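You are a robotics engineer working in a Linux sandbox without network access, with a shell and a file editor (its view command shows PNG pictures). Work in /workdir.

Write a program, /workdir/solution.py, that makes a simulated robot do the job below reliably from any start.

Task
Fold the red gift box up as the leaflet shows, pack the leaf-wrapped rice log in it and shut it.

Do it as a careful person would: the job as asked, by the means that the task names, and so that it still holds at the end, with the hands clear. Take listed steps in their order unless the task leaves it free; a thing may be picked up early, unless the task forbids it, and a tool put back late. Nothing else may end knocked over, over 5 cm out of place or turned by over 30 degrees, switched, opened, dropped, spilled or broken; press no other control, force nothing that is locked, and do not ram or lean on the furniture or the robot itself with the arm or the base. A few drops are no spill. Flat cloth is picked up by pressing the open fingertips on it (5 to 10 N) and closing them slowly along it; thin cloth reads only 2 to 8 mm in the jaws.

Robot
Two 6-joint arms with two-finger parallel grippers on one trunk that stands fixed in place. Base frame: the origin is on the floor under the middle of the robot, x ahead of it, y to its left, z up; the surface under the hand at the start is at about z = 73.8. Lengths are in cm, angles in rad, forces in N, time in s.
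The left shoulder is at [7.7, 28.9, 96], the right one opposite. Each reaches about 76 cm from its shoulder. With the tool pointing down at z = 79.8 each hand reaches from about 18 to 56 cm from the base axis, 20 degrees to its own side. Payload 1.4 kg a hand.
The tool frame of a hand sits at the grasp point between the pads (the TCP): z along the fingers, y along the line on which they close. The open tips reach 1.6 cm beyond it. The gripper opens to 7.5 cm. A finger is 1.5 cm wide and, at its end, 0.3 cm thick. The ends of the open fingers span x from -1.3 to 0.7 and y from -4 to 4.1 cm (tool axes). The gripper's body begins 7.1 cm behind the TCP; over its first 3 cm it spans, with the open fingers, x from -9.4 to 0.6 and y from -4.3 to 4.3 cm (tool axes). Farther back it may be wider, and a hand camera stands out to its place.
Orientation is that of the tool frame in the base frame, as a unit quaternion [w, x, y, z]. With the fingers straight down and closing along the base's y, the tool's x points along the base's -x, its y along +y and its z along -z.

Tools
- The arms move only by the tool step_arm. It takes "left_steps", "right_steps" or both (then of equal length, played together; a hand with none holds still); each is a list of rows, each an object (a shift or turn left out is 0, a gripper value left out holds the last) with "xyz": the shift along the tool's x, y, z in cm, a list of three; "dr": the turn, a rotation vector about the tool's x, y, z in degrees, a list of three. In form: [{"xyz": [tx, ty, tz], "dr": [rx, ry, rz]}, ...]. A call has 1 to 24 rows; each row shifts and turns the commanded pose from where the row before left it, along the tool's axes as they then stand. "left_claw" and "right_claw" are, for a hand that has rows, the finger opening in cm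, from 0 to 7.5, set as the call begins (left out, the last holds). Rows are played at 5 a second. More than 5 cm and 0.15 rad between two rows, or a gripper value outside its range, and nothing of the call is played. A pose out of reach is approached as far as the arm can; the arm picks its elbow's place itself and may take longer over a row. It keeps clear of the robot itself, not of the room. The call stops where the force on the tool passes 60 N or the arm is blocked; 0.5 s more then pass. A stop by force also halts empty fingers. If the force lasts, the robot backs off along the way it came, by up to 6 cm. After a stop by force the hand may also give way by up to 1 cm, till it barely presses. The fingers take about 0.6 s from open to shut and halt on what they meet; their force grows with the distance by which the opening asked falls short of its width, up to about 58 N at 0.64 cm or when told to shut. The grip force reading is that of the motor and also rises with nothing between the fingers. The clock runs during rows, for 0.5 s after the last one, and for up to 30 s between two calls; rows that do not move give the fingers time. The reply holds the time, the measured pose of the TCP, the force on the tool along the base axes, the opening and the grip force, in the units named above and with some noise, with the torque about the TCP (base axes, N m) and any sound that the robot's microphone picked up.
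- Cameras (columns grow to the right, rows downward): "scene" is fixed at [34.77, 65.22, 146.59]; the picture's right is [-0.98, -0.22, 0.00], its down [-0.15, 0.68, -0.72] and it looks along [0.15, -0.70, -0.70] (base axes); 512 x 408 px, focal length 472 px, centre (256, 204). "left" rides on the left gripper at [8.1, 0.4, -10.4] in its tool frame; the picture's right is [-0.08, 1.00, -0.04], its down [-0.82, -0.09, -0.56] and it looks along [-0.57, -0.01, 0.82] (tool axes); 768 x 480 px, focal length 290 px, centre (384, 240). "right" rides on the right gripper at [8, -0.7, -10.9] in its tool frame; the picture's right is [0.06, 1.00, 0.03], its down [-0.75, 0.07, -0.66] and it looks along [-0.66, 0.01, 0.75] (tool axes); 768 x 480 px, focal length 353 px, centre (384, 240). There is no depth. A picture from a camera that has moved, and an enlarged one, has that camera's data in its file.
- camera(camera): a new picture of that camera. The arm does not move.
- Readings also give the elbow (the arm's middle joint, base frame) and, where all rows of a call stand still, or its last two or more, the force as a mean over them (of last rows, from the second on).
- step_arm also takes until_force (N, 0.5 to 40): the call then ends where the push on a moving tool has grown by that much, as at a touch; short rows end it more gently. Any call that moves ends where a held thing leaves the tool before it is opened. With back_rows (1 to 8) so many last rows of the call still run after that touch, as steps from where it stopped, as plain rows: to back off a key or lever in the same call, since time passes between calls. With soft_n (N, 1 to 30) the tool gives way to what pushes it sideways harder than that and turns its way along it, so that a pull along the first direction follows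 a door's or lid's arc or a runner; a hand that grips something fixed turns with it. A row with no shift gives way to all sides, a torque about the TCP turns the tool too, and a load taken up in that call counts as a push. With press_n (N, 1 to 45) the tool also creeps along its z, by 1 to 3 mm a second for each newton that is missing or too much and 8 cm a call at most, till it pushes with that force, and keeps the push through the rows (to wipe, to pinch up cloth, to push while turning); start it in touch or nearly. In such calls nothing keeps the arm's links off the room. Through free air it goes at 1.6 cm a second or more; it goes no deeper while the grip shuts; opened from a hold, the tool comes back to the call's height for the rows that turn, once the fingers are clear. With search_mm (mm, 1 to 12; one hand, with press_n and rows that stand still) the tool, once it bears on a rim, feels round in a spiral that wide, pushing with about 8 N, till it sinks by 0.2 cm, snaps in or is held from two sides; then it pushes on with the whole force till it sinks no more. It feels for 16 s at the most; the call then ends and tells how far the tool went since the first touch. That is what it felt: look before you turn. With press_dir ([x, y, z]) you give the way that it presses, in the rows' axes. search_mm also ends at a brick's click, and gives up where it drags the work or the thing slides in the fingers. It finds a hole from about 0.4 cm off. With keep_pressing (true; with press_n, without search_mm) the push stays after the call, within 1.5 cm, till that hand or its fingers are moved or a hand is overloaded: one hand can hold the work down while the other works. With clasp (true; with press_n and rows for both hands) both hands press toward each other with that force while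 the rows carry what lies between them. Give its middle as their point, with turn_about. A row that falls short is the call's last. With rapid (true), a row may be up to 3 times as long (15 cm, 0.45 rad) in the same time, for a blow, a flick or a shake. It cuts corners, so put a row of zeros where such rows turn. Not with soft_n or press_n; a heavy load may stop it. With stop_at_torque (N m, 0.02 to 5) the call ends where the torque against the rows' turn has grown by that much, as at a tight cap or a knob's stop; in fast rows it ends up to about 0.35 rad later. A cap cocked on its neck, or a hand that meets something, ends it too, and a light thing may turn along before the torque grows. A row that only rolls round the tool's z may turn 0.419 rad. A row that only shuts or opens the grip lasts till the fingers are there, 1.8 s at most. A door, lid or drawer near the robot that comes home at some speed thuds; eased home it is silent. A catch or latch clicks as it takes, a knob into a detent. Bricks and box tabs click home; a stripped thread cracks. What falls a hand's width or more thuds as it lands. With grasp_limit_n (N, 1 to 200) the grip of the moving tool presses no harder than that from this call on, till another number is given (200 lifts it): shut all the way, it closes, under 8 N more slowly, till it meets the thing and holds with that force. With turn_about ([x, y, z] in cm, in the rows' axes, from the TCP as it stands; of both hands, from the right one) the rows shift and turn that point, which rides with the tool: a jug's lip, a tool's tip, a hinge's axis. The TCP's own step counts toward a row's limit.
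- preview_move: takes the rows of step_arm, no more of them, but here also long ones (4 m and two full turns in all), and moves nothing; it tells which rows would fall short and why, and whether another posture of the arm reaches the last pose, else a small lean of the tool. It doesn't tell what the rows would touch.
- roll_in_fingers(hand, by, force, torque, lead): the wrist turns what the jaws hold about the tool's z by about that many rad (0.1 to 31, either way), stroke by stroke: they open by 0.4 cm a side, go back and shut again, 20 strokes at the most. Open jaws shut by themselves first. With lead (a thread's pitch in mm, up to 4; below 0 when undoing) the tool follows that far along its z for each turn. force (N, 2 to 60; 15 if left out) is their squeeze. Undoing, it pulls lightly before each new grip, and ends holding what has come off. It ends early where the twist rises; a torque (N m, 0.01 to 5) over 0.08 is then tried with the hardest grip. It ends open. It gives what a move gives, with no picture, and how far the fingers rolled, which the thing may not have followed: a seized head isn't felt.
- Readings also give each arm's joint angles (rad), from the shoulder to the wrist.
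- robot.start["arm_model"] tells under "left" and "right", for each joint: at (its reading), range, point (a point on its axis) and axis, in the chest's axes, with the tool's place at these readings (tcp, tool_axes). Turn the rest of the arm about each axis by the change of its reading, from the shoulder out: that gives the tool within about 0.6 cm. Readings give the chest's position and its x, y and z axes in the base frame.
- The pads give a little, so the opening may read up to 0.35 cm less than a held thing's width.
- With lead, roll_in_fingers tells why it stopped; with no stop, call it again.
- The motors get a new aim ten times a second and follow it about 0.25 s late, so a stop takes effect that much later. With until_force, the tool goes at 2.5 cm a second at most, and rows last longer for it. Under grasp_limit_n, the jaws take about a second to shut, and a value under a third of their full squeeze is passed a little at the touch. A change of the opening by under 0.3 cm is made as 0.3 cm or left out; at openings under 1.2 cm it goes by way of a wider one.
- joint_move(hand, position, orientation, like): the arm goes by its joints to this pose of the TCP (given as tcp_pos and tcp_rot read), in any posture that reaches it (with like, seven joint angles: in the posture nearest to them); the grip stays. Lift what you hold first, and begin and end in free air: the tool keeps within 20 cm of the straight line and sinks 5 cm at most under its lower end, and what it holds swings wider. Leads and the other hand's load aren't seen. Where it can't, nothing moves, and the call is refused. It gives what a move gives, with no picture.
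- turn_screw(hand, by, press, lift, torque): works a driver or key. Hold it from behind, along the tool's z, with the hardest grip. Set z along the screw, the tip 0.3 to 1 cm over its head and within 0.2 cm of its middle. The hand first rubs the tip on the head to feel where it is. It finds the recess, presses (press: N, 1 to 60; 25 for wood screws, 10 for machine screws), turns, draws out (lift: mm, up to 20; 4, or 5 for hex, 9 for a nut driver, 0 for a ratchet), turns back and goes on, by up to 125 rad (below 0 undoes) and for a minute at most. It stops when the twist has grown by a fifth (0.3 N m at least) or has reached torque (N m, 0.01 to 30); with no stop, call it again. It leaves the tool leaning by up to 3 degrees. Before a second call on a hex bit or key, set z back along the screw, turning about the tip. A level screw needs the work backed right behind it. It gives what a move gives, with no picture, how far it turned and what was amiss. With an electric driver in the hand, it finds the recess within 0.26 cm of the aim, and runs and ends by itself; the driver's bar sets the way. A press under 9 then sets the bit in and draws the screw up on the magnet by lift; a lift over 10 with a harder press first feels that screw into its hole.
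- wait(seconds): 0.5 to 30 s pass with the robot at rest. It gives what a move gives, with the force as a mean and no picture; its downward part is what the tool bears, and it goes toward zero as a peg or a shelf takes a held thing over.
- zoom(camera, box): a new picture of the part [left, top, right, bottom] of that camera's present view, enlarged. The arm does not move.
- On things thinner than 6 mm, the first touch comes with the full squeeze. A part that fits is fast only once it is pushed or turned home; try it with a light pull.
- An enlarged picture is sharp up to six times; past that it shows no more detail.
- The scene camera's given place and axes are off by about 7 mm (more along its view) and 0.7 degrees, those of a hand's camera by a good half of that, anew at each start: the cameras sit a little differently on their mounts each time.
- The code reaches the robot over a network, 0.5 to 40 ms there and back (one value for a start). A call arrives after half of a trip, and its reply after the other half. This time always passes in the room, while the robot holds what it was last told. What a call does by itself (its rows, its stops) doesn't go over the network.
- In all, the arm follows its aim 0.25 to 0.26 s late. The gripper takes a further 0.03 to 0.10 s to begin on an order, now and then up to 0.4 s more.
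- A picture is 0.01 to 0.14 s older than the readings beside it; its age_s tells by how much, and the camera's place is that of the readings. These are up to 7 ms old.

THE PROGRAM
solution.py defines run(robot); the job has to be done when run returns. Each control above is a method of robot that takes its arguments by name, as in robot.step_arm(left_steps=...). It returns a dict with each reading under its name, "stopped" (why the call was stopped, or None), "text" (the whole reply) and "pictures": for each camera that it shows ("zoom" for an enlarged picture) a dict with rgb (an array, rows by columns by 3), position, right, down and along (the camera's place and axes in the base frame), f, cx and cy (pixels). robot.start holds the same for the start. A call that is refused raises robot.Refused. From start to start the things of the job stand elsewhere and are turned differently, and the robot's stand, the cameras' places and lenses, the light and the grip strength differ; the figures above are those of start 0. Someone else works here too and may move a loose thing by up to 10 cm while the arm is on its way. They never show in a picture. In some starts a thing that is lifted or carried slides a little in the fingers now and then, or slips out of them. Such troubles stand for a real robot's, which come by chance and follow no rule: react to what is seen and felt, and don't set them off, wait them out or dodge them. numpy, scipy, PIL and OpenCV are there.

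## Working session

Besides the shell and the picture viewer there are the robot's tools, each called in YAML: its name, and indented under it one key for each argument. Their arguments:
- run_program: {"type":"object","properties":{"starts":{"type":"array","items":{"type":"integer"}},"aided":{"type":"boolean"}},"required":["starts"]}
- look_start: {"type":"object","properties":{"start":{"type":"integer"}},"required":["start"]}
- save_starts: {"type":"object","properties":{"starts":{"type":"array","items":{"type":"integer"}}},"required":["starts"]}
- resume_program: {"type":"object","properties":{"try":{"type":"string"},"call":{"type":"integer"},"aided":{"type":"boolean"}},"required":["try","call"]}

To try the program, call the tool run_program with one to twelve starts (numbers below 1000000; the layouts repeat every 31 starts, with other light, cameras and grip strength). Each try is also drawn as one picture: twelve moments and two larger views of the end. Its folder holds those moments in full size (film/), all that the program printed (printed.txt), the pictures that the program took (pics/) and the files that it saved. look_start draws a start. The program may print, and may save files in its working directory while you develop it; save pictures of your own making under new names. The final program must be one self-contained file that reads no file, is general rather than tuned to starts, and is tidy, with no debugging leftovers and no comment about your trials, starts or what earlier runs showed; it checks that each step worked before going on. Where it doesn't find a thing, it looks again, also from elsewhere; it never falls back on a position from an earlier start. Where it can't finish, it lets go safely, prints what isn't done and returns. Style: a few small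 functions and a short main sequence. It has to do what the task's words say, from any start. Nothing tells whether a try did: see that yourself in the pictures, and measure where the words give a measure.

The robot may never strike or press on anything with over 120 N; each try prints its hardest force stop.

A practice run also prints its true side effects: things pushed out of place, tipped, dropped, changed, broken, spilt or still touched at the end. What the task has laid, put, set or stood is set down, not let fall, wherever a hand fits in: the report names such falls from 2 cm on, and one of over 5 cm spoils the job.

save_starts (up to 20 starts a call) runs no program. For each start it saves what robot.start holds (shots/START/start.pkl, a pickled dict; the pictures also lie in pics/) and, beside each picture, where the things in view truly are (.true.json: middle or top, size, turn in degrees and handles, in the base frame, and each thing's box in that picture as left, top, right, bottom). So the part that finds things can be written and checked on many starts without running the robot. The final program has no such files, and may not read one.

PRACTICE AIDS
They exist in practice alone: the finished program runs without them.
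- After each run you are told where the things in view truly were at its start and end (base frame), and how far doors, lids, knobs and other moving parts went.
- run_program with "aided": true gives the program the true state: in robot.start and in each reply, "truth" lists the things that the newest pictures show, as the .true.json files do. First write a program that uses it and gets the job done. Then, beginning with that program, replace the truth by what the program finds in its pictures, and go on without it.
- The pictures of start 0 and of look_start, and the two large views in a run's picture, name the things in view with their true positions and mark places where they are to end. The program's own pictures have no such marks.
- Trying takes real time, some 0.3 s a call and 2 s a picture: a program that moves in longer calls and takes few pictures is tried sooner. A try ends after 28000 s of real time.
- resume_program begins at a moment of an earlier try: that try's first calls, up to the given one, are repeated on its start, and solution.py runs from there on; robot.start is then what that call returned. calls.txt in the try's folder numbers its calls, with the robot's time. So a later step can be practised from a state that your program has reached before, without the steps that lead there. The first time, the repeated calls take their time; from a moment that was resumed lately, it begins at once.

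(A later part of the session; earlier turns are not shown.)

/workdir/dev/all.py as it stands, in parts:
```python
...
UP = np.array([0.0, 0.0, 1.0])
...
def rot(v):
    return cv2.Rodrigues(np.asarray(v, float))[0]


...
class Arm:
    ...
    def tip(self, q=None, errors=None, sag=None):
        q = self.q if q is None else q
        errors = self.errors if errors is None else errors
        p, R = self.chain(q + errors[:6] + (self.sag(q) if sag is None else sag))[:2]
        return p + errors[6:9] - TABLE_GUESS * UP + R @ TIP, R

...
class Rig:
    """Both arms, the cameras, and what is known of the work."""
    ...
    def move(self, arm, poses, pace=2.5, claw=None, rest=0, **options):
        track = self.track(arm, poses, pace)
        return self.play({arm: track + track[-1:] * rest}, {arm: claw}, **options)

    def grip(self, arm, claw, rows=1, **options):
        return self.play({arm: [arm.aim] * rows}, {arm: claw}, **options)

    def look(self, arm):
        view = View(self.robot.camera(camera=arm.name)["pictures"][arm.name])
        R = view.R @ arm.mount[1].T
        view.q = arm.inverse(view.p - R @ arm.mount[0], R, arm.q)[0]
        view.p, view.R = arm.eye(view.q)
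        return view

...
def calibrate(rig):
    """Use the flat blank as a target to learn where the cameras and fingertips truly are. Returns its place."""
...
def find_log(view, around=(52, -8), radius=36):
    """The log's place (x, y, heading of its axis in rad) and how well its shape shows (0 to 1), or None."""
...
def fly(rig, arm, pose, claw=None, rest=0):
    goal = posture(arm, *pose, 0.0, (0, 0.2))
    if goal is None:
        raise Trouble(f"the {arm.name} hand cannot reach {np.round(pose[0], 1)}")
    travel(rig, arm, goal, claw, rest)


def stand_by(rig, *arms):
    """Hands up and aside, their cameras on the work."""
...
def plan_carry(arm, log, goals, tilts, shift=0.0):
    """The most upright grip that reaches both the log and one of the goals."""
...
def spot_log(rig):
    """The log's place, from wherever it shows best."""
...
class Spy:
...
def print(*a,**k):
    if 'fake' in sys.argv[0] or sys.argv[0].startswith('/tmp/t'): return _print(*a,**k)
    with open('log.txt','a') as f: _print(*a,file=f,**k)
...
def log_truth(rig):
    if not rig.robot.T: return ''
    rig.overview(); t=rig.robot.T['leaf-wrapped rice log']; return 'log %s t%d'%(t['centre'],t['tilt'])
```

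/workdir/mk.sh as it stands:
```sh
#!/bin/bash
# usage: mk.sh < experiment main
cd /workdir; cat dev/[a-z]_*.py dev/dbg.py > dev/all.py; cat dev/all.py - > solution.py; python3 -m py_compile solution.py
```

```bash
cd /workdir && cat dev/h_steps.py dev/d_things.py; sed -n '/^def pack_log/,/^def /p' dev/f_fold.py
```

```text
# ---------------------------------------------------------------- the steps

def expect(rig, bends=(), place=None):
    """Note what a move should have done to the box, so that the hands keep clear of it."""
    before = rig.box.edges()
    rig.box = Box(rig.box.place if place is None else place, {**rig.box.angles, **dict(bends)})
    rig.things["box"] = np.pad(np.r_[before, rig.box.edges()], ((0, 0), (0, 1)), constant_values=0.5)
    return rig.box


def survey(rig, bends=(), place=None):
    """Look how the box stands now, given what a move should have done to it."""
    box = expect(rig, bends, place)
    stand_by(rig)
    for _ in range(3):
        around = np.r_[box.edges(), Box(box.place).edges(), [box.at(5, 0, 21)]]
        before, box = box, find_box(box, [rig.look(rig.left), rig.look(rig.right), rig.overview(around)], bends)
        if apart(box.place, before.place) < 5:
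            break
    rig.box = box
    rig.things["box"] = np.pad(box.edges(), ((0, 0), (0, 1)))
    return box


def until(rig, done, tries, failure):
    """Yields the box as last seen, kept near its place, for as long as it isn't done."""
    for _ in range(tries):
        if done(rig.box):
            return
        put_in_place(rig, 3)
        yield rig.box
    if not done(rig.box):
        raise Trouble(failure)


def set_up(rig):
    box = Box(calibrate(rig))
    rig.edge, rig.centre, rig.log_spot = find_room([rig.overview()] + [s[0] for arm in rig.arms for s in arm.sightings], box, spot_log(rig))
    say(rig,'cal %s %s %s'%(pl(box),rig.centre,rig.log_spot)); print([a.errors for a in rig.arms])
    put_log_aside(rig)
    rig.things["log"] = np.c_[laid(rig.log_spot, [(u, 0, 2) for u in (-4, 0, 4)]), [3] * 3]
    rig.box = box
    for arm in rig.arms: arm.sightings=[]


def lay_ready(rig):
    """Slide the blank between the hands with its lid to the left, and calibrate them there."""
    goal = vec(rig.centre[0], 6, np.radians(94))
    bring_blank(rig, Box(spot_blank(rig)[0]), goal)
    rig.box, rig.goal = Box(calibrate(rig)), goal; print([a.errors for a in rig.arms])
    for arm in rig.arms: arm.sightings=[]
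    survey(rig)


def put_in_place(rig, slack=0):
    """Slide the box back if it has strayed from where the hands can work on it."""
    for _ in range(5):
        walled = rig.box.angles["front"] > 70 or rig.box.angles["back"] > 50
        if rig.holder or apart(rig.box.place, rig.goal) < slack + (3 if walled else 7.5):
            return
        survey(rig, place=(turn_box if walled else bring_blank)(rig, rig.box, rig.goal))
    raise Trouble("the box could not be slid into place")


def raise_front(rig):
    for box in until(rig, lambda box: box.angles["front"] > 70, 16, "the front wall does not stay up"):
        pry(rig, rig.left, box, "front", -2.8, 90, 143, hold=4)
        survey(rig, {"front": min(box.angles["front"] + 20, 86)})
    lay_wall_over(rig, rig.box, 166)
    survey(rig, {"front": 88, "left front ear": -6, "right front ear": -6})


def hold_base(rig):
    if not rig.holder:
        put_in_place(rig)
        hold_down(rig, rig.right, rig.box.at(1.5, 1), rig.box.hand(90, 25, 0, 3))
        rig.holder = rig.right
    return rig.box


def raise_back(rig):
    for box in until(rig, lambda box: box.angles["back"] + box.angles["lid"] > 24, 16, "the lid could not be lifted"):
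        if box.angles["tuck"] > 10:
            lift_lid(rig, hold_base(rig))
            survey(rig, {"back": 36, "lid": 3, "tuck": 18})
        else:
            release(rig)
            pry(rig, rig.left, box, "tuck", 2, 90, 60, most=42)
            survey(rig, {"tuck": box.angles["tuck"] + 12})
    for _ in until(rig, lambda box: box.angles["back"] > 74, 3, "the back wall does not stay up"):
        bend_back_wall(rig, hold_base(rig), 148, 4)
        survey(rig, {"back": 82, "lid": -20, "tuck": 12})


def face_front(rig):
    rig.goal = vec(np.clip(np.polyval(rig.edge, 3) + 8.5, 42, 45), 3, 0)
    put_in_place(rig)


def lift_sides(rig):
    for arm in rig.arms:
        inner = arm.name + " inner"
        for box in until(rig, lambda box: box.slope(inner) > 8.5, 14, "a side could not be lifted"):
            pry(rig, arm, box, inner, 1.5 * arm.side, 180, 50, most=35)
            survey(rig, {inner: 12})


def release(rig):
    """Take the holding hand off the box."""
    arm, rig.holder = rig.holder, None
    if arm:
        rig.grip(arm, 4, grasp_limit_n=200)
        lift_off(rig, arm)
        stand_by(rig, arm)


def fold_ears(rig):
    for (arm, holder), (bend, hold) in itertools.product((rig.arms[::-1], rig.arms), ((162, 3), (172, 5), (178, 8))):
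        box = rig.box
        loose = [wall for wall in ("back", "front") if box.angles[f"{arm.name} {wall} ear"] < 86]
        if loose:
            hold_down(rig, holder, box.at(-1.2, -4.6 * arm.side), box.hand(180, 14, 90 * arm.side, 25))
            for wall in loose:
                fold_ear(rig, arm, box, wall, bend, hold)
            lift_off(rig, holder)
            survey(rig, {f"{arm.name} {wall} ear": 92 for wall in loose})
    if min(rig.box.angles[name] for name in NAMES if name.endswith("ear")) < 78:
        raise Trouble("an ear does not stay in")


def locked(box, arm):
    """A side that is not locked springs open."""
    return box.angles[arm.name + " outer"] > 80


def roll_side(rig, arm, steady):
    parts = outer, _, inner = [f"{arm.name} {part}" for part in ("outer", "top", "inner")]
    for _ in until(rig, lambda box: locked(box, arm), 5, "a side does not lock"):
        steady(rig)
        if rig.box.angles[outer] + min(rig.box.slope(inner), 80) / 4 < 38:
            scoop_side(rig, arm, rig.box)
            survey(rig, dict(zip(parts, (45, 5, 20))))
        else:
            turn_side_in(rig, arm, rig.box)
            release(rig)
            lock_side(rig, arm, rig.box)
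            survey(rig, dict.fromkeys(parts, 90))
    press_rim(rig, arm, rig.box)
    if not locked(survey(rig, dict.fromkeys(parts, 90)), arm):
        raise Trouble("a side has come undone")


def hold_back_wall(rig):
    for box in until(rig, lambda box: rig.holder and box.angles["back"] > 80, 4, "the back wall could not be held upright"):
        if rig.holder:
            release(rig)
            box = survey(rig, {"back": 78})
        hold_ear(rig, rig.right, box, "back")
        survey(rig, {"back": 89, "right back ear": 90})


def hold_left_side(rig):
    if not rig.holder:
        hold_side(rig, rig.left, rig.box)
        survey(rig)


def roll_left(rig):
    hold_ear(rig, rig.right, rig.box, "front")
    release(rig)
    survey(rig, {"front": 87})
    roll_side(rig, rig.left, hold_back_wall)


def roll_right(rig):
    """This side is rolled farther left, so that the leaning hand clears the things on the right of the table."""
    rig.goal[1] = 11
    put_in_place(rig)
    roll_side(rig, rig.right, hold_left_side)
    rig.goal[1] = 3


def pack(rig):
    for box in until(rig, lambda box: np.linalg.norm(spot_log(rig)[:2] - box.place[:2]) < 4, 4, "the log is not in the box"):
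        pack_log(rig, box)
        survey(rig)
    rig.things.pop("log", None)


def fold_flaps(rig):
    for box in until(rig, lambda box: box.angles["tuck"] > 48, 3, "the tuck flap does not stay bent"):
        hold_wing(rig, rig.right, box)
        expect(rig, {"lid": 0})
        fold_tuck(rig, box, 115)
        draw_back(rig, rig.right, 5, 9)
        survey(rig, {"lid": -5, "tuck": 60})
    for arm in rig.arms:
        wing = arm.name + " wing"
        for box in until(rig, lambda box: box.angles[wing] > 86, 3, "a wing does not stay bent"):
            fold_wing(rig, arm, box, 1.05)
            survey(rig, {wing: 95})


def shut(rig):
    for box in until(rig, lambda box: box.angles["lid"] > 78, 1, "the lid does not stay shut"):
        fly(rig, rig.right, behind_box(box, 4), 0)
        rig.move(rig.right, [behind_box(box, 0)], 1.0)
        rig.holder = rig.right
        shut_lid(rig, survey(rig), 123)
        rig.holder = None
        rig.move(rig.right, [behind_box(box, 4)], 1.5)
        survey(rig, {"lid": 90, "tuck": 92})


def hands_off(rig):
    """Let go of everything and draw both hands clear."""
    rig.holder = None
    for arm in sorted(rig.arms, key=lambda arm: -arm.tip()[0][2]):
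        with contextlib.suppress(Trouble):
            if arm.tip()[0][2] < 22:
                draw_back(rig, arm, min(arm.opening + 2.5, 7.5), 7)
        with contextlib.suppress(Trouble):
            stand_by(rig, arm)


def carry_out(rig, step):
    """Do a step, starting it afresh when it goes wrong. Returns whether it is done."""
    for attempt in range(3):
        try:
            if rig.goal is not None:
                if attempt:
                    survey(rig, rig.box.angles)
                put_in_place(rig)
            step(rig)
            return True
        except (Trouble, rig.robot.Refused) as trouble:
            print(f"Trouble in {step.__name__}: {trouble}"); where(trouble)
            hands_off(rig)
    return False


STEPS = set_up, lay_ready, raise_front, raise_back, face_front, lift_sides, fold_ears, roll_left, roll_right, pack, fold_flaps, shut

# ------------------------------------------------------ the log and the table

LOG_RADIUS, LOG_CORE = 2.25, 4.0


def yellowness(colours):
    return (colours[..., 1] - colours[..., 2]) / (colours[..., 1] + colours[..., 2] + 20)


def find_log(view, around=(52, -8), radius=36):
    """The log's place (x, y, heading of its axis in rad) and how well its shape shows (0 to 1), or None."""
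    colours, cells = table_map(view, LOG_RADIUS)
    red, yellow = redness(colours), yellowness(colours)
    near = np.linalg.norm(cells[..., :2] - around[:2], axis=-1) < radius
    coloured = near & (red + yellow > 0.14)
    if coloured.sum() < 200:
        return None
    green = near & (red < min(np.percentile(red[coloured], 35) - 0.06, 0.07)) & (yellow > 0.13)
    green = cv2.morphologyEx(green.astype(np.uint8), cv2.MORPH_CLOSE, np.ones((5, 5), np.uint8))
    count, labels = cv2.connectedComponents(cv2.morphologyEx(green, cv2.MORPH_OPEN, np.ones((3, 3), np.uint8)))
    blobs = [labels == i for i in range(1, count) if 40 < (labels == i).sum() < 700]
    if not blobs:
        return None
    blob = max(blobs, key=lambda b: np.nansum(yellow[b] - 2 * red[b]))
    middle = cells[blob].mean(0)
    close = np.linalg.norm(cells - middle, axis=-1) < 12
    rays, evidence = unit(cells[close] - view.p), np.where(blob, 1.0, -1.0 * coloured)[close]

    def cover(place):
        core = laid(place, [(u, 0, LOG_RADIUS) for u in np.linspace(-LOG_CORE, LOG_CORE, 9)]) - view.p
        gap = np.sqrt(abs((core ** 2).sum(1) - (rays @ core.T) ** 2).min(1))
        return np.clip(LOG_RADIUS + 0.5 - gap, 0, 1)

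    first = max((vec(*middle[:2], turn) for turn in np.arange(0, np.pi, 0.15)), key=lambda p: cover(p) @ evidence)
    place = minimize(lambda p: -cover(p) @ evidence, first, method="Nelder-Mead",
                     options={"initial_simplex": first + np.eye(4, 3) * [1, 1, 0.15], "xatol": 0.01}).x
    return place, cover(place) @ (evidence > 0) / max(cover(place).sum(), 0.8 * blob.sum())


def bare_table(view, box):
    """Which cells of the table's map show bare table top."""
    colours = table_map(view, cell=1.0)[0]
    points, outward = outline_samples()
    rim = view.colours(view.project(laid(box.place, [points + 1.5 * outward])))[0]
    hue, rim = (np.stack([redness(c), yellowness(c)], -1) for c in (colours, rim))
    return (abs(hue - np.median(rim[rim.sum(1) > 0.12], axis=0)) < [0.04, 0.075]).all(-1)


def find_room(views, box, log):
    """The table's near edge (x as a polynomial of y), where to fold the box (x, y), and where the log can wait meanwhile."""
    cells = table_map(views[0], cell=1.0)[1]
    free = sum(cv2.morphologyEx(bare_table(view, box).astype(np.uint8), cv2.MORPH_OPEN, np.ones((3, 3))) * weight
               for view, weight in zip(views, [3] + [1] * len(views))) >= 3
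    free = free.astype(np.uint8)
    for points in (box.edges(), laid(log, mirrored([(-8, 4), (8, 4)]) @ np.eye(2, 3))):
        cv2.fillConvexPoly(free, cv2.convexHull(np.round((points - cells[0, 0])[:, 1::-1]).astype(np.int32)), 1)
    free = cv2.morphologyEx(free, cv2.MORPH_CLOSE, np.ones((3, 3)))
    y = np.arange(-25, 30)

    def step_at(line):
        rows = np.round(line[0] + line[1] * y - cells[0, 0, 0]).astype(int) + np.arange(-5, 5)[:, None]
        return (free[rows, y - int(cells[0, 0, 1])].mean(1) * np.sign(np.arange(-5, 5) + 0.5)).sum()

    edge, slope = max(itertools.product(range(14, 42), np.arange(-0.4, 0.41, 0.04)), key=step_at)
    centre = vec(np.interp(edge, [26, 38], [43, 47]), 3)
    clearance = cv2.distanceTransform(free, cv2.DIST_L2, 5)
    spots = [vec(*centre + (far * heading(way))[:2], np.radians(way + 90)) for far in (29, 31) for way in range(-60, -34, 5)]
    return (slope, edge), centre, max(spots, key=lambda s: min(clearance[tuple((s[:2] - cells[0, 0, :2]).astype(int))], 9)
                                      - 0.1 * np.linalg.norm(s[:2] - centre - [19, -22]))
def pack_log(rig, box):
    """Carry the log to the box's side, over the wall and down onto the base, for as long as the jaws feel it."""
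    arm, (p, R) = pick_log(rig, lambda log: [(rig.right, plan_carry(rig.right, log, [np.r_[box.at(0.6, 0)[:2], box.place[2] + np.pi / 2]], (0,)))])
    beside = p + 18 * heading(box.heading + 90 * arm.side)
    for way in ([(arm.tip(arm.aim)[0] + 5 * UP, None)], [(beside + 10.5 * UP, R), (p + 10.5 * UP, R)], [(p + CARD * UP, R)]):
        if arm.squeeze > 2:
            rig.move(arm, way, 1.3, rest=1); shot(rig,box,'carried %.2f/%.1f %s'%(arm.opening,arm.squeeze,log_truth(rig)),arm)
    let_go(rig, arm, arm.opening + 1.3)
```

```bash
cd /workdir && cat /tmp/grip6.py; cat /tmp/grip.py; cat dev/dbg.py; ls; ls runs 2>/dev/null | tail -8
```

```text
@guarded
def run(robot):
    global close_softly
    rig=Rig(Spy(robot)); RIG[:]=[rig]
    n=int(os.getcwd().split('start')[-1])
    calibrate(rig); spot=spot_log(rig)
    close_softly=lambda rig,arm: True
    arm,_=pick_log(rig,lambda log:[(rig.right,plan_carry(rig.right,log,[spot],(0,10,-10,20,-20)))])
    p,R=arm.tip(); print(p,R[:,2])
    def rd(): print('%.2f/%.1f z%.1f F%.0f'%(arm.opening,arm.squeeze,arm.tip()[0][2],arm.force[2]),end=' | ')
    for k in range(14):
        lim=200 if k>=7 else 7
        rig.grip(arm,5.0,10,grasp_limit_n=5)
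        rig.grip(arm,5.5,grasp_limit_n=200)
        rig.move(arm,[(p-4.5*R[:,2],R)],1.2)
        rig.grip(arm,4.22 if n==42 else 4.08,grasp_limit_n=200); print(lim,arm.opening,end=': ')
        rig.move(arm,[(p-1.5*R[:,2],R)],0.5,grasp_limit_n=lim); rd()
        rig.move(arm,[(p,R)],0.5); rd()
        if arm.tip()[0][2]>1.6: rig.move(arm,[arm.pressing(p,R,3*R[:,2])],0.5); rd()
        rig.move(arm,[(p+4*UP,R)],1.2,rest=3); rd(); print(log_truth(rig))
        if arm.squeeze>2: rig.move(arm,[(p,R)],1.2)
        rig.grip(arm,6.5,grasp_limit_n=200); rig.move(arm,[(p,R)],1.2)
@guarded
def run(robot):
    rig=Rig(Spy(robot)); RIG[:]=[rig]
    calibrate(rig); spot=spot_log(rig)
    for k in range(10):
        arm,(p,R)=pick_log(rig,lambda log:[(rig.right,plan_carry(rig.right,log,[spot],(0,10,-10,20,-20)))])
        rig.move(arm,[(p+5*UP,R)],1.2,rest=5); say(rig,'up %.2f %.1f %s'%(arm.opening,rig.reply[arm.name+'_grip_force'],log_truth(rig)),arm)
        arm.squeeze>2 and rig.move(arm,[(p,R)],1.2,rest=1); let_go(rig,arm,6.5)

import pickle, os, time, copy
np.set_printoptions(precision=2, suppress=True, linewidth=220)
SHORT={'front wall':'F','back wall':'B','lid':'lid','tuck flap':'tuck','left front ear':'eFL','right front ear':'eFR','left back ear':'eBL','right back ear':'eBR','left outer wall':'oL','left wall top':'tL','left inner wall':'iL','right outer wall':'oR','right wall top':'tR','right inner wall':'iR','left lid wing':'wL','right lid wing':'wR'}
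class Spy:
    def __init__(s,robot,n=0):
        s.r=robot; s.start=robot.start; s.Refused=robot.Refused; s.T={}; s.n=n; s.take(robot.start)
    def take(s,r):
        s.fresh={t['name'] for t in r.get('truth') or []}; s.__dict__.setdefault('lately',[]).append(s.fresh)
        for t in r.get('truth') or []: s.T[t['name']]=t
    def __getattr__(s,k):
        def f(**a):
            r=getattr(s.r,k)(**a); s.n+=1; s.take(r)
            if k in('step_arm','wait','joint_move'):
                extra=[l for l in r['text'].split('\n') if not l.startswith(('time:','left_','right_','chest','left joints allow','right joints allow','stops so far'))]
                if extra or r['stopped']: print('   !!',s.n,(r['stopped'] or '')[:90],*[e.replace('out of reach, approached as far as the arm can','oor')[:110] for e in extra])
            return r
        return f
    def changed(s,k):
        a=round(s.T['red gift box '+k]['now']); d=s.__dict__.setdefault('last',{})
        if d.get(k)==a: return False
        d[k]=a; return True
    def state(s):
        b=s.T.get('red gift box')
        if not b: return ''
        return 'box %s %d t%d '%(b['centre'],(b['yaw']+90+180)%360-180,b['tilt'])+' '.join('%s=%d%s'%(v,round(s.T['red gift box '+k]['now']),'' if 'red gift box '+k in s.fresh else '?') for k,v in SHORT.items() if 'red gift box '+k in s.T and abs(s.T['red gift box '+k]['now'])>=1.5 and s.changed(k))
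def say(rig,tag,arm=None):
    s=rig.robot
    print('#%d %s'%(s.n,tag),*(['tip',arm.tip()[0],'aim',arm.tip(arm.aim)[0],'F',arm.force.round(0)] if arm else []),s.state())
import sys, types
_m=sys.modules['_sol']=types.ModuleType('_sol')
for _n,_c in list(globals().items()):
    if isinstance(_c,type) and _c.__module__==__name__: _c.__module__='_sol'; setattr(_m,_n,_c)
def save(rig,tag,**kw):
    r=rig.robot; rig.robot=None
    pickle.dump((rig,r.n,r.T,kw),open('%s.pkl'%tag,'wb')); rig.robot=r
    print('SAVED',tag,'call',r.n)
def restore(robot,path):
    rig,n,T,kw=pickle.load(open('/workdir/runs/'+path+'.pkl','rb'))
    if robot is not None:
        rig.robot=Spy(robot,n); T.update(rig.robot.T); rig.robot.T=T
    return rig,kw
def peek(rig,p,r=8):
    return rig.overview(np.array(p)+np.array(list(itertools.product((-r,r),(-r,r),(0,r*0.7)))))
def draw(box,views,name=None,size=420):
    tiles=[]
    for v in views:
        seen,px,n=box.outline(v); allp=v.project(box.edges())
        lo=np.clip(allp.min(0)-10,0,None).astype(int); hi=np.minimum(allp.max(0)+10,v.rgb.shape[1::-1]).astype(int)
        s=size/max(hi-lo); im=cv2.resize(v.rgb[lo[1]:hi[1],lo[0]:hi[0]],None,fx=s,fy=s,interpolation=cv2.INTER_CUBIC)
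        c=contrast(v,px,n,1.5)[1].max(1)
        for p,k in zip(px,c): cv2.circle(im,tuple(int(a) for a in((p-lo+0.5)*s)),1,(0,255,0) if k>0.07 else (0,0,255),-1)
        tiles.append(np.pad(im,((0,max(0,size+1-im.shape[0])),(0,0),(0,0))))
    im=np.hstack(tiles)
    if name: cv2.imwrite(name+'.png',im[...,::-1])
    return im
def pl(box): return '%s %.1f '%(box.place[:2],box.heading)+' '.join('%s=%.0f'%(AB[k],a) for k,a in box.angles.items() if abs(a)>3)
def guarded(f):
    def run(robot):
        try: f(robot)
        except Exception as e:
            import traceback; print('CRASH',repr(e),[(x.name,x.lineno) for x in traceback.extract_tb(e.__traceback__)][1:])
    return run
def shot(rig,box,tag,arm=None,c=(5,0),r=16):
    peek(rig,box.at(*c),r); say(rig,tag,arm)
TRUE={n:'red gift box '+(n.replace('wing','lid wing').replace('top','wall top')+(' wall' if n.split()[-1] in('front','back','outer','inner') else ' flap' if n=='tuck' else '')) for n in NAMES[1:]}
def true_box(rig):
    s=rig.robot; b=s.T['red gift box']
    return Box(vec(*b['centre'][:2],np.radians(b['yaw']+90)),{n:(s.T[TRUE[n]]['now'] if n!='base' and TRUE[n] in s.T else 0.0) for n in NAMES})
_find_box=find_box; RIG=[]
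AB={n:SHORT[TRUE[n][13:]] for n in NAMES[1:]}
def find_box(box,V,names):
    if not RIG: return _find_box(box,V,names)
    rig=RIG[0]; s=rig.robot; raw=[(v.rgb,v.f,v.centre,v.p,v.R) for v in V]
    new=_find_box(box,V,names)
    if not s.T: print('#%d seen'%s.n,pl(new)); return new
    fresh=set().union(*s.lately[-3:]); true=true_box(rig)
    if not hasattr(rig,'off'): rig.off=Box(new.place-true.place).place; print('off',rig.off)
    true=true.changed(rig.off); e=Box(new.place-true.place).place
    if apart(new.place,true.place)<1.5: rig.off=rig.off+0.5*e
    pickle.dump((raw,box.place,box.angles,true.place,true.angles,[n for n in NAMES[1:] if TRUE[n] in fresh],list(names)),open('sv%d.pkl'%s.n,'wb'))
    bad=' '.join('%s%s:%.0f>%.0f'%(AB[n],'' if TRUE[n] in fresh else '?',true.slope(n),new.slope(n)) for n in NAMES[1:] if 'top' not in n and abs(new.slope(n)-true.slope(n))>(3 if n in names else 7) and not('ear' in n and true.angles[n.split()[0]+' outer']>80))
    say(rig,'survey %s %.0f %s {%s}'%(new.place[:2].round(1),new.heading,'OFF%s'%e if apart(new.place,true.place)>0.7 else '',bad))
    return new
def where(e):
    import traceback; print('   at',[(x.name,x.lineno) for x in traceback.extract_tb(e.__traceback__)][1:])
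def own(rig,arm,tag,cam=None):
    rig.look(cam or arm); say(rig,tag,arm)
def stages(robot,first=None,last=None):
    if first: rig=restore(robot,first)[0]; rig.__dict__.setdefault('edge',(-0.2,36)); names=[f.__name__ for f in STEPS]; todo=STEPS[names.index(first.split('/')[1])+1:]
    else: rig=Rig(Spy(robot)); todo=STEPS
    RIG[:]=[rig]
    for step in todo:
        if not carry_out(rig,step): print('GAVE UP'); break
        save(rig,step.__name__)
        if step.__name__==last: break
    return rig
_print=print
def print(*a,**k):
    if 'fake' in sys.argv[0] or sys.argv[0].startswith('/tmp/t'): return _print(*a,**k)
    with open('log.txt','a') as f: _print(*a,file=f,**k)
def closeup(rig,arm,point,half=30):
    v=rig.look(arm); c=v.project(point); return rig.robot.zoom(camera=arm.name,box=[int(c[0]-1.6*half),int(c[1]-half),int(c[0]+1.6*half),int(c[1]+half)])
def midway(robot,state,n,first,last=None,holder=None):
    rig=restore(robot,state)[0]
    if 'fake' not in sys.argv[0]:
        rig.note(robot.start) if 'left_tcp_pos' in robot.start else rig.note(rig.robot.wait(seconds=0.5))
        rig.robot.n+=n-pickle.load(open('/workdir/runs/'+state+'.pkl','rb'))[1]
        for arm in rig.arms: rig.anchor(arm,arm.q)
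    RIG[:]=[rig]; rig.box=true_box(rig).changed(rig.off) if 0 else rig.box
    stand_by(rig); [rig.look(a) for a in rig.arms]; rig.overview(); rig.box=true_box(rig).changed(rig.off)
    survey(rig); names=[f.__name__ for f in STEPS]
    for step in STEPS[names.index(first):]:
        if not carry_out(rig,step): print('GAVE UP'); break
        save(rig,step.__name__)
        if step.__name__==last: break
def log_truth(rig):
    if not rig.robot.T: return ''
    rig.overview(); t=rig.robot.T['leaf-wrapped rice log']; return 'log %s t%d'%(t['centre'],t['tilt'])
__pycache__
bak
dev
mk.sh
pics
runs
shots
solution.py
start0
tools
100_start39
101_start39
101_start42
102_start39
103_start11
103_start42
104_start39
104_start42
```

```bash
cd /workdir && cat > /tmp/grip7.py <<'EOF'
def rocked(p,R,deg):
    turn=rot(R[:,1]*np.radians(deg)); pivot=p-1.3*R[:,2]
    return pivot+turn@(p-pivot),turn@R
@guarded
def run(robot):
    rig=Rig(Spy(robot)); RIG[:]=[rig]
    calibrate(rig); log=spot_log(rig); arm=rig.right
    def rd(): print('%.2f/%.1f z%.1f F%.0f'%(arm.opening,arm.squeeze,arm.tip()[0][2],arm.force[2]),end=' | ')
    opening=4.4
    for k in range(8):
        p,R=plan_carry(arm,log,[log],(0,10,-10,20,-20))[0]
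        if k==0: stand_by(rig,rig.left); print(p,R[:,2])
        fly(rig,arm,(p+8*UP,R),7.5,rest=2)
        log=find_log(rig.look(arm),log,18)[0]
        p,R=plan_carry(arm,log,[log],(0,10,-10,20,-20))[0]
        fly(rig,arm,(p+8*UP,R),opening,rest=4)
        rig.move(arm,[(p-4.5*R[:,2],R)],1.5); rd()
        rig.move(arm,[(p-0.8*R[:,2],R)],0.7); rd()
        for j in range(2):
            rig.move(arm,[rocked(p,R,d) for d in (12,-12,12,-12,0)],0.7,rest=1); rd()
        force=arm.squeeze
        rig.move(arm,[(p+4*UP,R)],1.2,rest=3); rd(); print(log_truth(rig))
        if arm.squeeze>2: rig.move(arm,[(p,R)],1.2)
        rig.grip(arm,6.5); rig.move(arm,[(p+8*UP,R)],1.5)
        if force<6.5: opening-=min(0.15,(8.5-force)/40)
EOF
./mk.sh < /tmp/grip7.py; ls runs/104_start39
```

```text
calls.txt
film
film.png
log.txt
pics
printed.txt
solution.py
```

run_program:
  starts: [39,42,8,11]
  aided: true

```text
start 39: the program ran to its end; ended at 204 s after 128 calls; force stops 0; side effects: none; picture: runs/105_start39/film.png
truly, at the start (base frame, cm): red gift box middle [33.5, 9.3, 74.0], turned -85.0 degrees; leaf-wrapped rice log middle [54.9, -6.5, 76.1], turned -104.0 degrees; red gift box inside top [33.9, 9.3, 74.1], turned -85.0 degrees; glass with sweet milk middle [38.2, -46.9, 77.9], turned -87.0 degrees; red gift box left front ear middle [24.7, 19.6, 74.0], turned to -0.0 degrees (shut 90.0, open 0.0); red gift box left outer wall middle [32.4, 21.2, 74.0], turned to -0.0 degrees (shut 90.0, open 0.0); filter chamber middle [40.9, -37.7, 76.5], turned -86.0 degrees; red gift box left wall top middle [32.1, 24.2, 74.0], turned to -0.0 degrees (shut 90.0, open 0.0); red gift box front wall middle [25.6, 8.6, 74.0], turned to 0.0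 degrees (shut 90.0, open 0.0); red gift box left inner wall middle [31.9, 27.2, 74.0], turned to -0.0 degrees (shut 90.0, open 0.0); red gift box left back ear middle [40.2, 21.0, 74.0], turned to 0.0 degrees (shut 90.0, open 0.0); red gift box back wall middle [41.4, 10.0, 74.0], turned to -0.0 degrees (shut 90.0, open 0.0); red gift box right front ear middle [26.7, -2.4, 74.0], turned to -0.0 degrees (shut 90.0, open 0.0); red gift box left lid wing middle [48.4, 21.0, 74.0], turned to 0.0 degrees (shut 90.0, open 0.0); red gift box right outer wall middle [34.5, -2.6, 74.0], turned to -0.0 degrees (shut 90.0, open 0.0); red gift box lid middle [49.2, 10.7, 74.0], turned to -0.0 degrees (shut 90.0, open 0.0)
truly, at the end (base frame, cm): red gift box middle [33.5, 9.3, 74.0], turned -85.0 degrees; leaf-wrapped rice log middle [54.1, -6.2, 76.1], turned -92.0 degrees; red gift box inside top [33.9, 9.3, 74.1], turned -85.0 degrees; red gift box right lid wing middle [50.2, 0.3, 74.0], turned to 0.0 degrees (shut 90.0, open 0.0); red gift box right back ear middle [42.2, -1.1, 74.0], turned to 0.0 degrees (shut 90.0, open 0.0); red gift box tuck flap middle [56.7, 11.3, 74.0], turned to -0.0 degrees (shut 90.0, open 0.0); red gift box lid middle [49.2, 10.7, 74.0], turned to -0.0 degrees (shut 90.0, open 0.0); red gift box right inner wall middle [35.1, -8.7, 74.0], turned to -0.0 degrees (shut 90.0, open 0.0); red gift box right wall top middle [34.8, -5.7, 74.0], turned to -0.0 degrees (shut 90.0, open 0.0); red gift box right outer wall middle [34.5, -2.6, 74.0], turned to -0.0 degrees (shut 90.0, open 0.0); red gift box back wall middle [41.4, 10.0, 74.0], turned to -0.0 degrees (shut 90.0, open 0.0); red gift box left inner wall middle [31.9, 27.2, 74.0], turned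 to -0.0 degrees (shut 90.0, open 0.0); red gift box left wall top middle [32.1, 24.2, 74.0], turned to -0.0 degrees (shut 90.0, open 0.0); gift box leaflet middle [74.5, 13.7, 87.2], turned -91.0 degrees; red gift box left outer wall middle [32.4, 21.2, 74.0], turned to -0.0 degrees (shut 90.0, open 0.0); red gift box left front ear middle [24.7, 19.6, 74.0], turned to -0.0 degrees (shut 90.0, open 0.0)
truly, parts that move: red gift box left front ear turns from 90 (shut) to 0 (open) degrees: -0 at the start, -0 to -0 on the way, -0 at the end; red gift box left outer wall turns from 90 (shut) to 0 (open) degrees: -0 at the start, -0 to -0 on the way, -0 at the end; red gift box left wall top turns from 90 (shut) to 0 (open) degrees: -0 at the start, -0 to -0 on the way, -0 at the end; red gift box front wall turns from 90 (shut) to 0 (open) degrees: 0 at the start, 0 to 0 on the way, 0 at the end; red gift box left inner wall turns from 90 (shut) to 0 (open) degrees: -0 at the start, -0 to -0 on the way, -0 at the end; red gift box left back ear turns from 90 (shut) to 0 (open) degrees: 0 at the start, 0 to 0 on the way, 0 at the end; red gift box back wall turns from 90 (shut) to 0 (open) degrees: -0 at the start, -0 to -0 on the way, -0 at the end; red gift box right front ear turns from 90 (shut) to 0 (open) degrees: -0 at the start, -0 to -0 on the way, -0 at the end

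start 42: the program ran to its end; ended at 199 s after 131 calls; force stops 0; side effects: rice log broken; picture: runs/105_start42/film.png
truly, at the start (base frame, cm): red gift box middle [40.0, 15.8, 74.1], turned -92.0 degrees; leaf-wrapped rice log middle [51.9, -12.9, 76.2], turned -5.0 degrees; red gift box inside top [40.4, 15.8, 74.2], turned -92.0 degrees; glass with sweet milk middle [33.7, -52.8, 78.4], turned -64.0 degrees; filter chamber middle [39.7, -34.9, 76.9], turned -110.0 degrees; red gift box front wall middle [32.1, 16.1, 74.1], turned to 0.0 degrees (shut 90.0, open 0.0); red gift box left front ear middle [32.6, 27.1, 74.1], turned to -0.0 degrees (shut 90.0, open 0.0); red gift box right front ear middle [31.9, 5.0, 74.1], turned to -0.0 degrees (shut 90.0, open 0.0); filter plate middle [59.0, -44.0, 75.1], turned -49.0 degrees; red gift box left outer wall middle [40.4, 27.8, 74.1], turned to -0.0 degrees (shut 90.0, open 0.0); red gift box right outer wall middle [39.7, 3.9, 74.1], turned to -0.0 degrees (shut 90.0, open 0.0); red gift box left wall top middle [40.5, 30.9, 74.1], turned to -0.0 degrees (shut 90.0, open 0.0); red gift box right wall top middle [39.6, 0.8, 74.1], turned to -0.0 degrees (shut 90.0, open 0.0); red gift box back wall middle [48.0, 15.6, 74.1], turned to -0.0 degrees (shut 90.0, open 0.0); red gift box left inner wall middle [40.6, 33.9, 74.1], turned to -0.0 degrees (shut 90.0, open 0.0); red gift box right inner wall middle [39.5, -2.2, 74.1], turned to -0.0 degrees (shut 90.0, open 0.0)
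truly, at the end (base frame, cm): red gift box middle [40.0, 15.8, 74.1], turned -92.0 degrees; leaf-wrapped rice log middle [51.0, -13.4, 76.2], turned -8.0 degrees; red gift box inside top [40.4, 15.8, 74.2], turned -92.0 degrees; red gift box right inner wall middle [39.5, -2.2, 74.1], turned to -0.0 degrees (shut 90.0, open 0.0); red gift box right back ear middle [47.5, 4.5, 74.1], turned to 0.0 degrees (shut 90.0, open 0.0); red gift box right wall top middle [39.6, 0.8, 74.1], turned to -0.0 degrees (shut 90.0, open 0.0); red gift box right lid wing middle [55.6, 5.0, 74.1], turned to 0.0 degrees (shut 90.0, open 0.0); red gift box right outer wall middle [39.7, 3.9, 74.1], turned to -0.0 degrees (shut 90.0, open 0.0); filter chamber middle [39.7, -34.9, 76.9], turned -110.0 degrees; red gift box left front ear middle [32.6, 27.1, 74.1], turned to -0.0 degrees (shut 90.0, open 0.0); red gift box right front ear middle [31.9, 5.0, 74.1], turned to -0.0 degrees (shut 90.0, open 0.0); red gift box front wall middle [32.1, 16.1, 74.1], turned to 0.0 degrees (shut 90.0, open 0.0); red gift box left outer wall middle [40.4, 27.8, 74.1], turned to -0.0 degrees (shut 90.0, open 0.0); red gift box left wall top middle [40.5, 30.9, 74.1], turned to -0.0 degrees (shut 90.0, open 0.0); red gift box lid middle [55.8, 15.3, 74.1], turned to -0.0 degrees (shut 90.0, open 0.0); red gift box back wall middle [48.0, 15.6, 74.1], turned to -0.0 degrees (shut 90.0, open 0.0)
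truly, parts that move: red gift box front wall turns from 90 (shut) to 0 (open) degrees: 0 at the start, 0 to 0 on the way, 0 at the end; red gift box left front ear turns from 90 (shut) to 0 (open) degrees: -0 at the start, -0 to -0 on the way, -0 at the end; red gift box right front ear turns from 90 (shut) to 0 (open) degrees: -0 at the start, -0 to -0 on the way, -0 at the end; red gift box left outer wall turns from 90 (shut) to 0 (open) degrees: -0 at the start, -0 to -0 on the way, -0 at the end; red gift box right outer wall turns from 90 (shut) to 0 (open) degrees: -0 at the start, -0 to -0 on the way, -0 at the end; red gift box left wall top turns from 90 (shut) to 0 (open) degrees: -0 at the start, -0 to -0 on the way, -0 at the end; red gift box right wall top turns from 90 (shut) to 0 (open) degrees: -0 at the start, -0 to -0 on the way, -0 at the end; red gift box back wall turns from 90 (shut) to 0 (open) degrees: -0 at the start, -0 to -0 on the way, -0 at the end

start 8: the program ran to its end; ended at 206 s after 128 calls; force stops 0; side effects: none; picture: runs/105_start8/film.png
truly, at the start (base frame, cm): red gift box middle [33.5, 9.3, 74.0], turned -85.0 degrees; leaf-wrapped rice log middle [54.9, -6.5, 76.1], turned -104.0 degrees; red gift box inside top [33.9, 9.3, 74.1], turned -85.0 degrees; red gift box left outer wall middle [32.4, 21.2, 74.0], turned to -0.0 degrees (shut 90.0, open 0.0); red gift box left wall top middle [32.1, 24.2, 74.0], turned to -0.0 degrees (shut 90.0, open 0.0); red gift box left inner wall middle [31.9, 27.2, 74.0], turned to -0.0 degrees (shut 90.0, open 0.0); red gift box left back ear middle [40.2, 21.0, 74.0], turned to 0.0 degrees (shut 90.0, open 0.0); red gift box left front ear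 middle [24.7, 19.6, 74.0], turned to -0.0 degrees (shut 90.0, open 0.0); red gift box back wall middle [41.4, 10.0, 74.0], turned to -0.0 degrees (shut 90.0, open 0.0); red gift box left lid wing middle [48.4, 21.0, 74.0], turned to 0.0 degrees (shut 90.0, open 0.0); red gift box front wall middle [25.6, 8.6, 74.0], turned to 0.0 degrees (shut 90.0, open 0.0); glass with sweet milk middle [38.2, -46.9, 77.9], turned -87.0 degrees; red gift box lid middle [49.2, 10.7, 74.0], turned to -0.0 degrees (shut 90.0, open 0.0); filter chamber middle [40.9, -37.7, 76.5], turned -86.0 degrees; red gift box right outer wall middle [34.5, -2.6, 74.0], turned to -0.0 degrees (shut 90.0, open 0.0); red gift box right back ear middle [42.2, -1.1, 74.0], turned to 0.0 degrees (shut 90.0, open 0.0)
truly, at the end (base frame, cm): red gift box middle [33.2, 9.9, 74.0], turned -82.0 degrees; leaf-wrapped rice log middle [59.2, -2.8, 76.1], turned -108.0 degrees; red gift box inside top [33.6, 10.0, 74.1], turned -82.0 degrees; red gift box right lid wing middle [50.5, 1.9, 74.0], turned to -0.0 degrees (shut 90.0, open 0.0); red gift box right back ear middle [42.5, 0.1, 74.0], turned to 0.0 degrees (shut 90.0, open 0.0); red gift box tuck flap middle [56.3, 13.3, 74.0], turned to 0.0 degrees (shut 90.0, open 0.0); red gift box lid middle [48.9, 12.2, 74.0], turned to 0.0 degrees (shut 90.0, open 0.0); red gift box back wall middle [41.1, 11.1, 74.0], turned to -0.0 degrees (shut 90.0, open 0.0); gift box leaflet middle [75.2, 13.8, 87.2], turned -89.0 degrees; red gift box right wall top middle [35.4, -5.0, 74.0], turned to -0.0 degrees (shut 90.0, open 0.0); red gift box right inner wall middle [35.8, -7.9, 74.0], turned to -0.0 degrees (shut 90.0, open 0.0); red gift box right outer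 wall middle [35.0, -1.9, 74.0], turned to 0.0 degrees (shut 90.0, open 0.0); red gift box left wall top middle [31.1, 24.8, 74.0], turned to -0.0 degrees (shut 90.0, open 0.0); red gift box left inner wall middle [30.6, 27.8, 74.0], turned to -0.0 degrees (shut 90.0, open 0.0); red gift box left outer wall middle [31.5, 21.7, 74.0], turned to 0.0 degrees (shut 90.0, open 0.0); red gift box left front ear middle [23.9, 19.7, 74.0], turned to 0.0 degrees (shut 90.0, open 0.0)
truly, parts that move: red gift box left outer wall turns from 90 (shut) to 0 (open) degrees: -0 at the start, -0 to -0 on the way, 0 at the end; red gift box left wall top turns from 90 (shut) to 0 (open) degrees: -0 at the start, -0 to -0 on the way, -0 at the end; red gift box left inner wall turns from 90 (shut) to 0 (open) degrees: -0 at the start, -0 to -0 on the way, -0 at the end; red gift box left back ear turns from 90 (shut) to 0 (open) degrees: 0 at the start, 0 to 0 on the way, 0 at the end; red gift box left front ear turns from 90 (shut) to 0 (open) degrees: -0 at the start, -0 to -0 on the way, 0 at the end; red gift box back wall turns from 90 (shut) to 0 (open) degrees: -0 at the start, -0 to -0 on the way, -0 at the end; red gift box left lid wing turns from 90 (shut) to 0 (open) degrees: 0 at the start, 0 to 0 on the way, 0 at the end; red gift box front wall turns from 90 (shut) to 0 (open) degrees: 0 at the start, 0 to 0 on the way, 0 at the end

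start 11: the program ran to its end; ended at 209 s after 130 calls; force stops 0; side effects: none; picture: runs/105_start11/film.png
truly, at the start (base frame, cm): red gift box middle [40.0, 15.8, 74.1], turned -92.0 degrees; leaf-wrapped rice log middle [51.9, -12.9, 76.2], turned -5.0 degrees; red gift box inside top [40.4, 15.8, 74.2], turned -92.0 degrees; glass with sweet milk middle [33.7, -52.8, 78.4], turned -64.0 degrees; filter chamber middle [39.7, -34.9, 76.9], turned -110.0 degrees; red gift box left front ear middle [32.6, 27.1, 74.1], turned to -0.0 degrees (shut 90.0, open 0.0); red gift box left outer wall middle [40.4, 27.8, 74.1], turned to -0.0 degrees (shut 90.0, open 0.0); red gift box left wall top middle [40.5, 30.9, 74.1], turned to -0.0 degrees (shut 90.0, open 0.0); red gift box left inner wall middle [40.6, 33.9, 74.1], turned to -0.0 degrees (shut 90.0, open 0.0); red gift box front wall middle [32.1, 16.1, 74.1], turned to 0.0 degrees (shut 90.0, open 0.0); red gift box left back ear middle [48.2, 26.6, 74.1], turned to 0.0 degrees (shut 90.0, open 0.0); red gift box back wall middle [48.0, 15.6, 74.1], turned to -0.0 degrees (shut 90.0, open 0.0); red gift box left lid wing middle [56.3, 25.7, 74.1], turned to 0.0 degrees (shut 90.0, open 0.0); red gift box right front ear middle [31.9, 5.0, 74.1], turned to -0.0 degrees (shut 90.0, open 0.0); red gift box right outer wall middle [39.7, 3.9, 74.1], turned to -0.0 degrees (shut 90.0, open 0.0); red gift box lid middle [55.8, 15.3, 74.1], turned to -0.0 degrees (shut 90.0, open 0.0)
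truly, at the end (base frame, cm): red gift box middle [40.0, 15.8, 74.1], turned -92.0 degrees; leaf-wrapped rice log middle [56.8, -9.7, 76.2], turned -17.0 degrees; red gift box inside top [40.4, 15.8, 74.2], turned -92.0 degrees; red gift box right lid wing middle [55.6, 5.0, 74.1], turned to 0.0 degrees (shut 90.0, open 0.0); red gift box right back ear middle [47.5, 4.5, 74.1], turned to 0.0 degrees (shut 90.0, open 0.0); red gift box right inner wall middle [39.5, -2.2, 74.1], turned to -0.0 degrees (shut 90.0, open 0.0); red gift box right wall top middle [39.6, 0.8, 74.1], turned to -0.0 degrees (shut 90.0, open 0.0); red gift box right outer wall middle [39.7, 3.9, 74.1], turned to -0.0 degrees (shut 90.0, open 0.0); red gift box left front ear middle [32.6, 27.1, 74.1], turned to -0.0 degrees (shut 90.0, open 0.0); red gift box lid middle [55.8, 15.3, 74.1], turned to -0.0 degrees (shut 90.0, open 0.0); red gift box front wall middle [32.1, 16.1, 74.1], turned to 0.0 degrees (shut 90.0, open 0.0); red gift box tuck flap middle [63.3, 15.1, 74.1], turned to -0.0 degrees (shut 90.0, open 0.0); filter chamber middle [39.7, -34.9, 76.9], turned -110.0 degrees; red gift box back wall middle [48.0, 15.6, 74.1], turned to -0.0 degrees (shut 90.0, open 0.0); red gift box left outer wall middle [40.4, 27.8, 74.1], turned to -0.0 degrees (shut 90.0, open 0.0); red gift box left wall top middle [40.5, 30.9, 74.1], turned to -0.0 degrees (shut 90.0, open 0.0)
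truly, parts that move: red gift box left front ear turns from 90 (shut) to 0 (open) degrees: -0 at the start, -0 to -0 on the way, -0 at the end; red gift box left outer wall turns from 90 (shut) to 0 (open) degrees: -0 at the start, -0 to -0 on the way, -0 at the end; red gift box left wall top turns from 90 (shut) to 0 (open) degrees: -0 at the start, -0 to -0 on the way, -0 at the end; red gift box left inner wall turns from 90 (shut) to 0 (open) degrees: -0 at the start, -0 to -0 on the way, -0 at the end; red gift box front wall turns from 90 (shut) to 0 (open) degrees: 0 at the start, 0 to 0 on the way, 0 at the end; red gift box left back ear turns from 90 (shut) to 0 (open) degrees: 0 at the start, 0 to 0 on the way, 0 at the end; red gift box back wall turns from 90 (shut) to 0 (open) degrees: -0 at the start, -0 to -0 on the way, -0 at the end; red gift box left lid wing turns from 90 (shut) to 0 (open) degrees: 0 at the start, 0 to 0 on the way, 0 at the end
```

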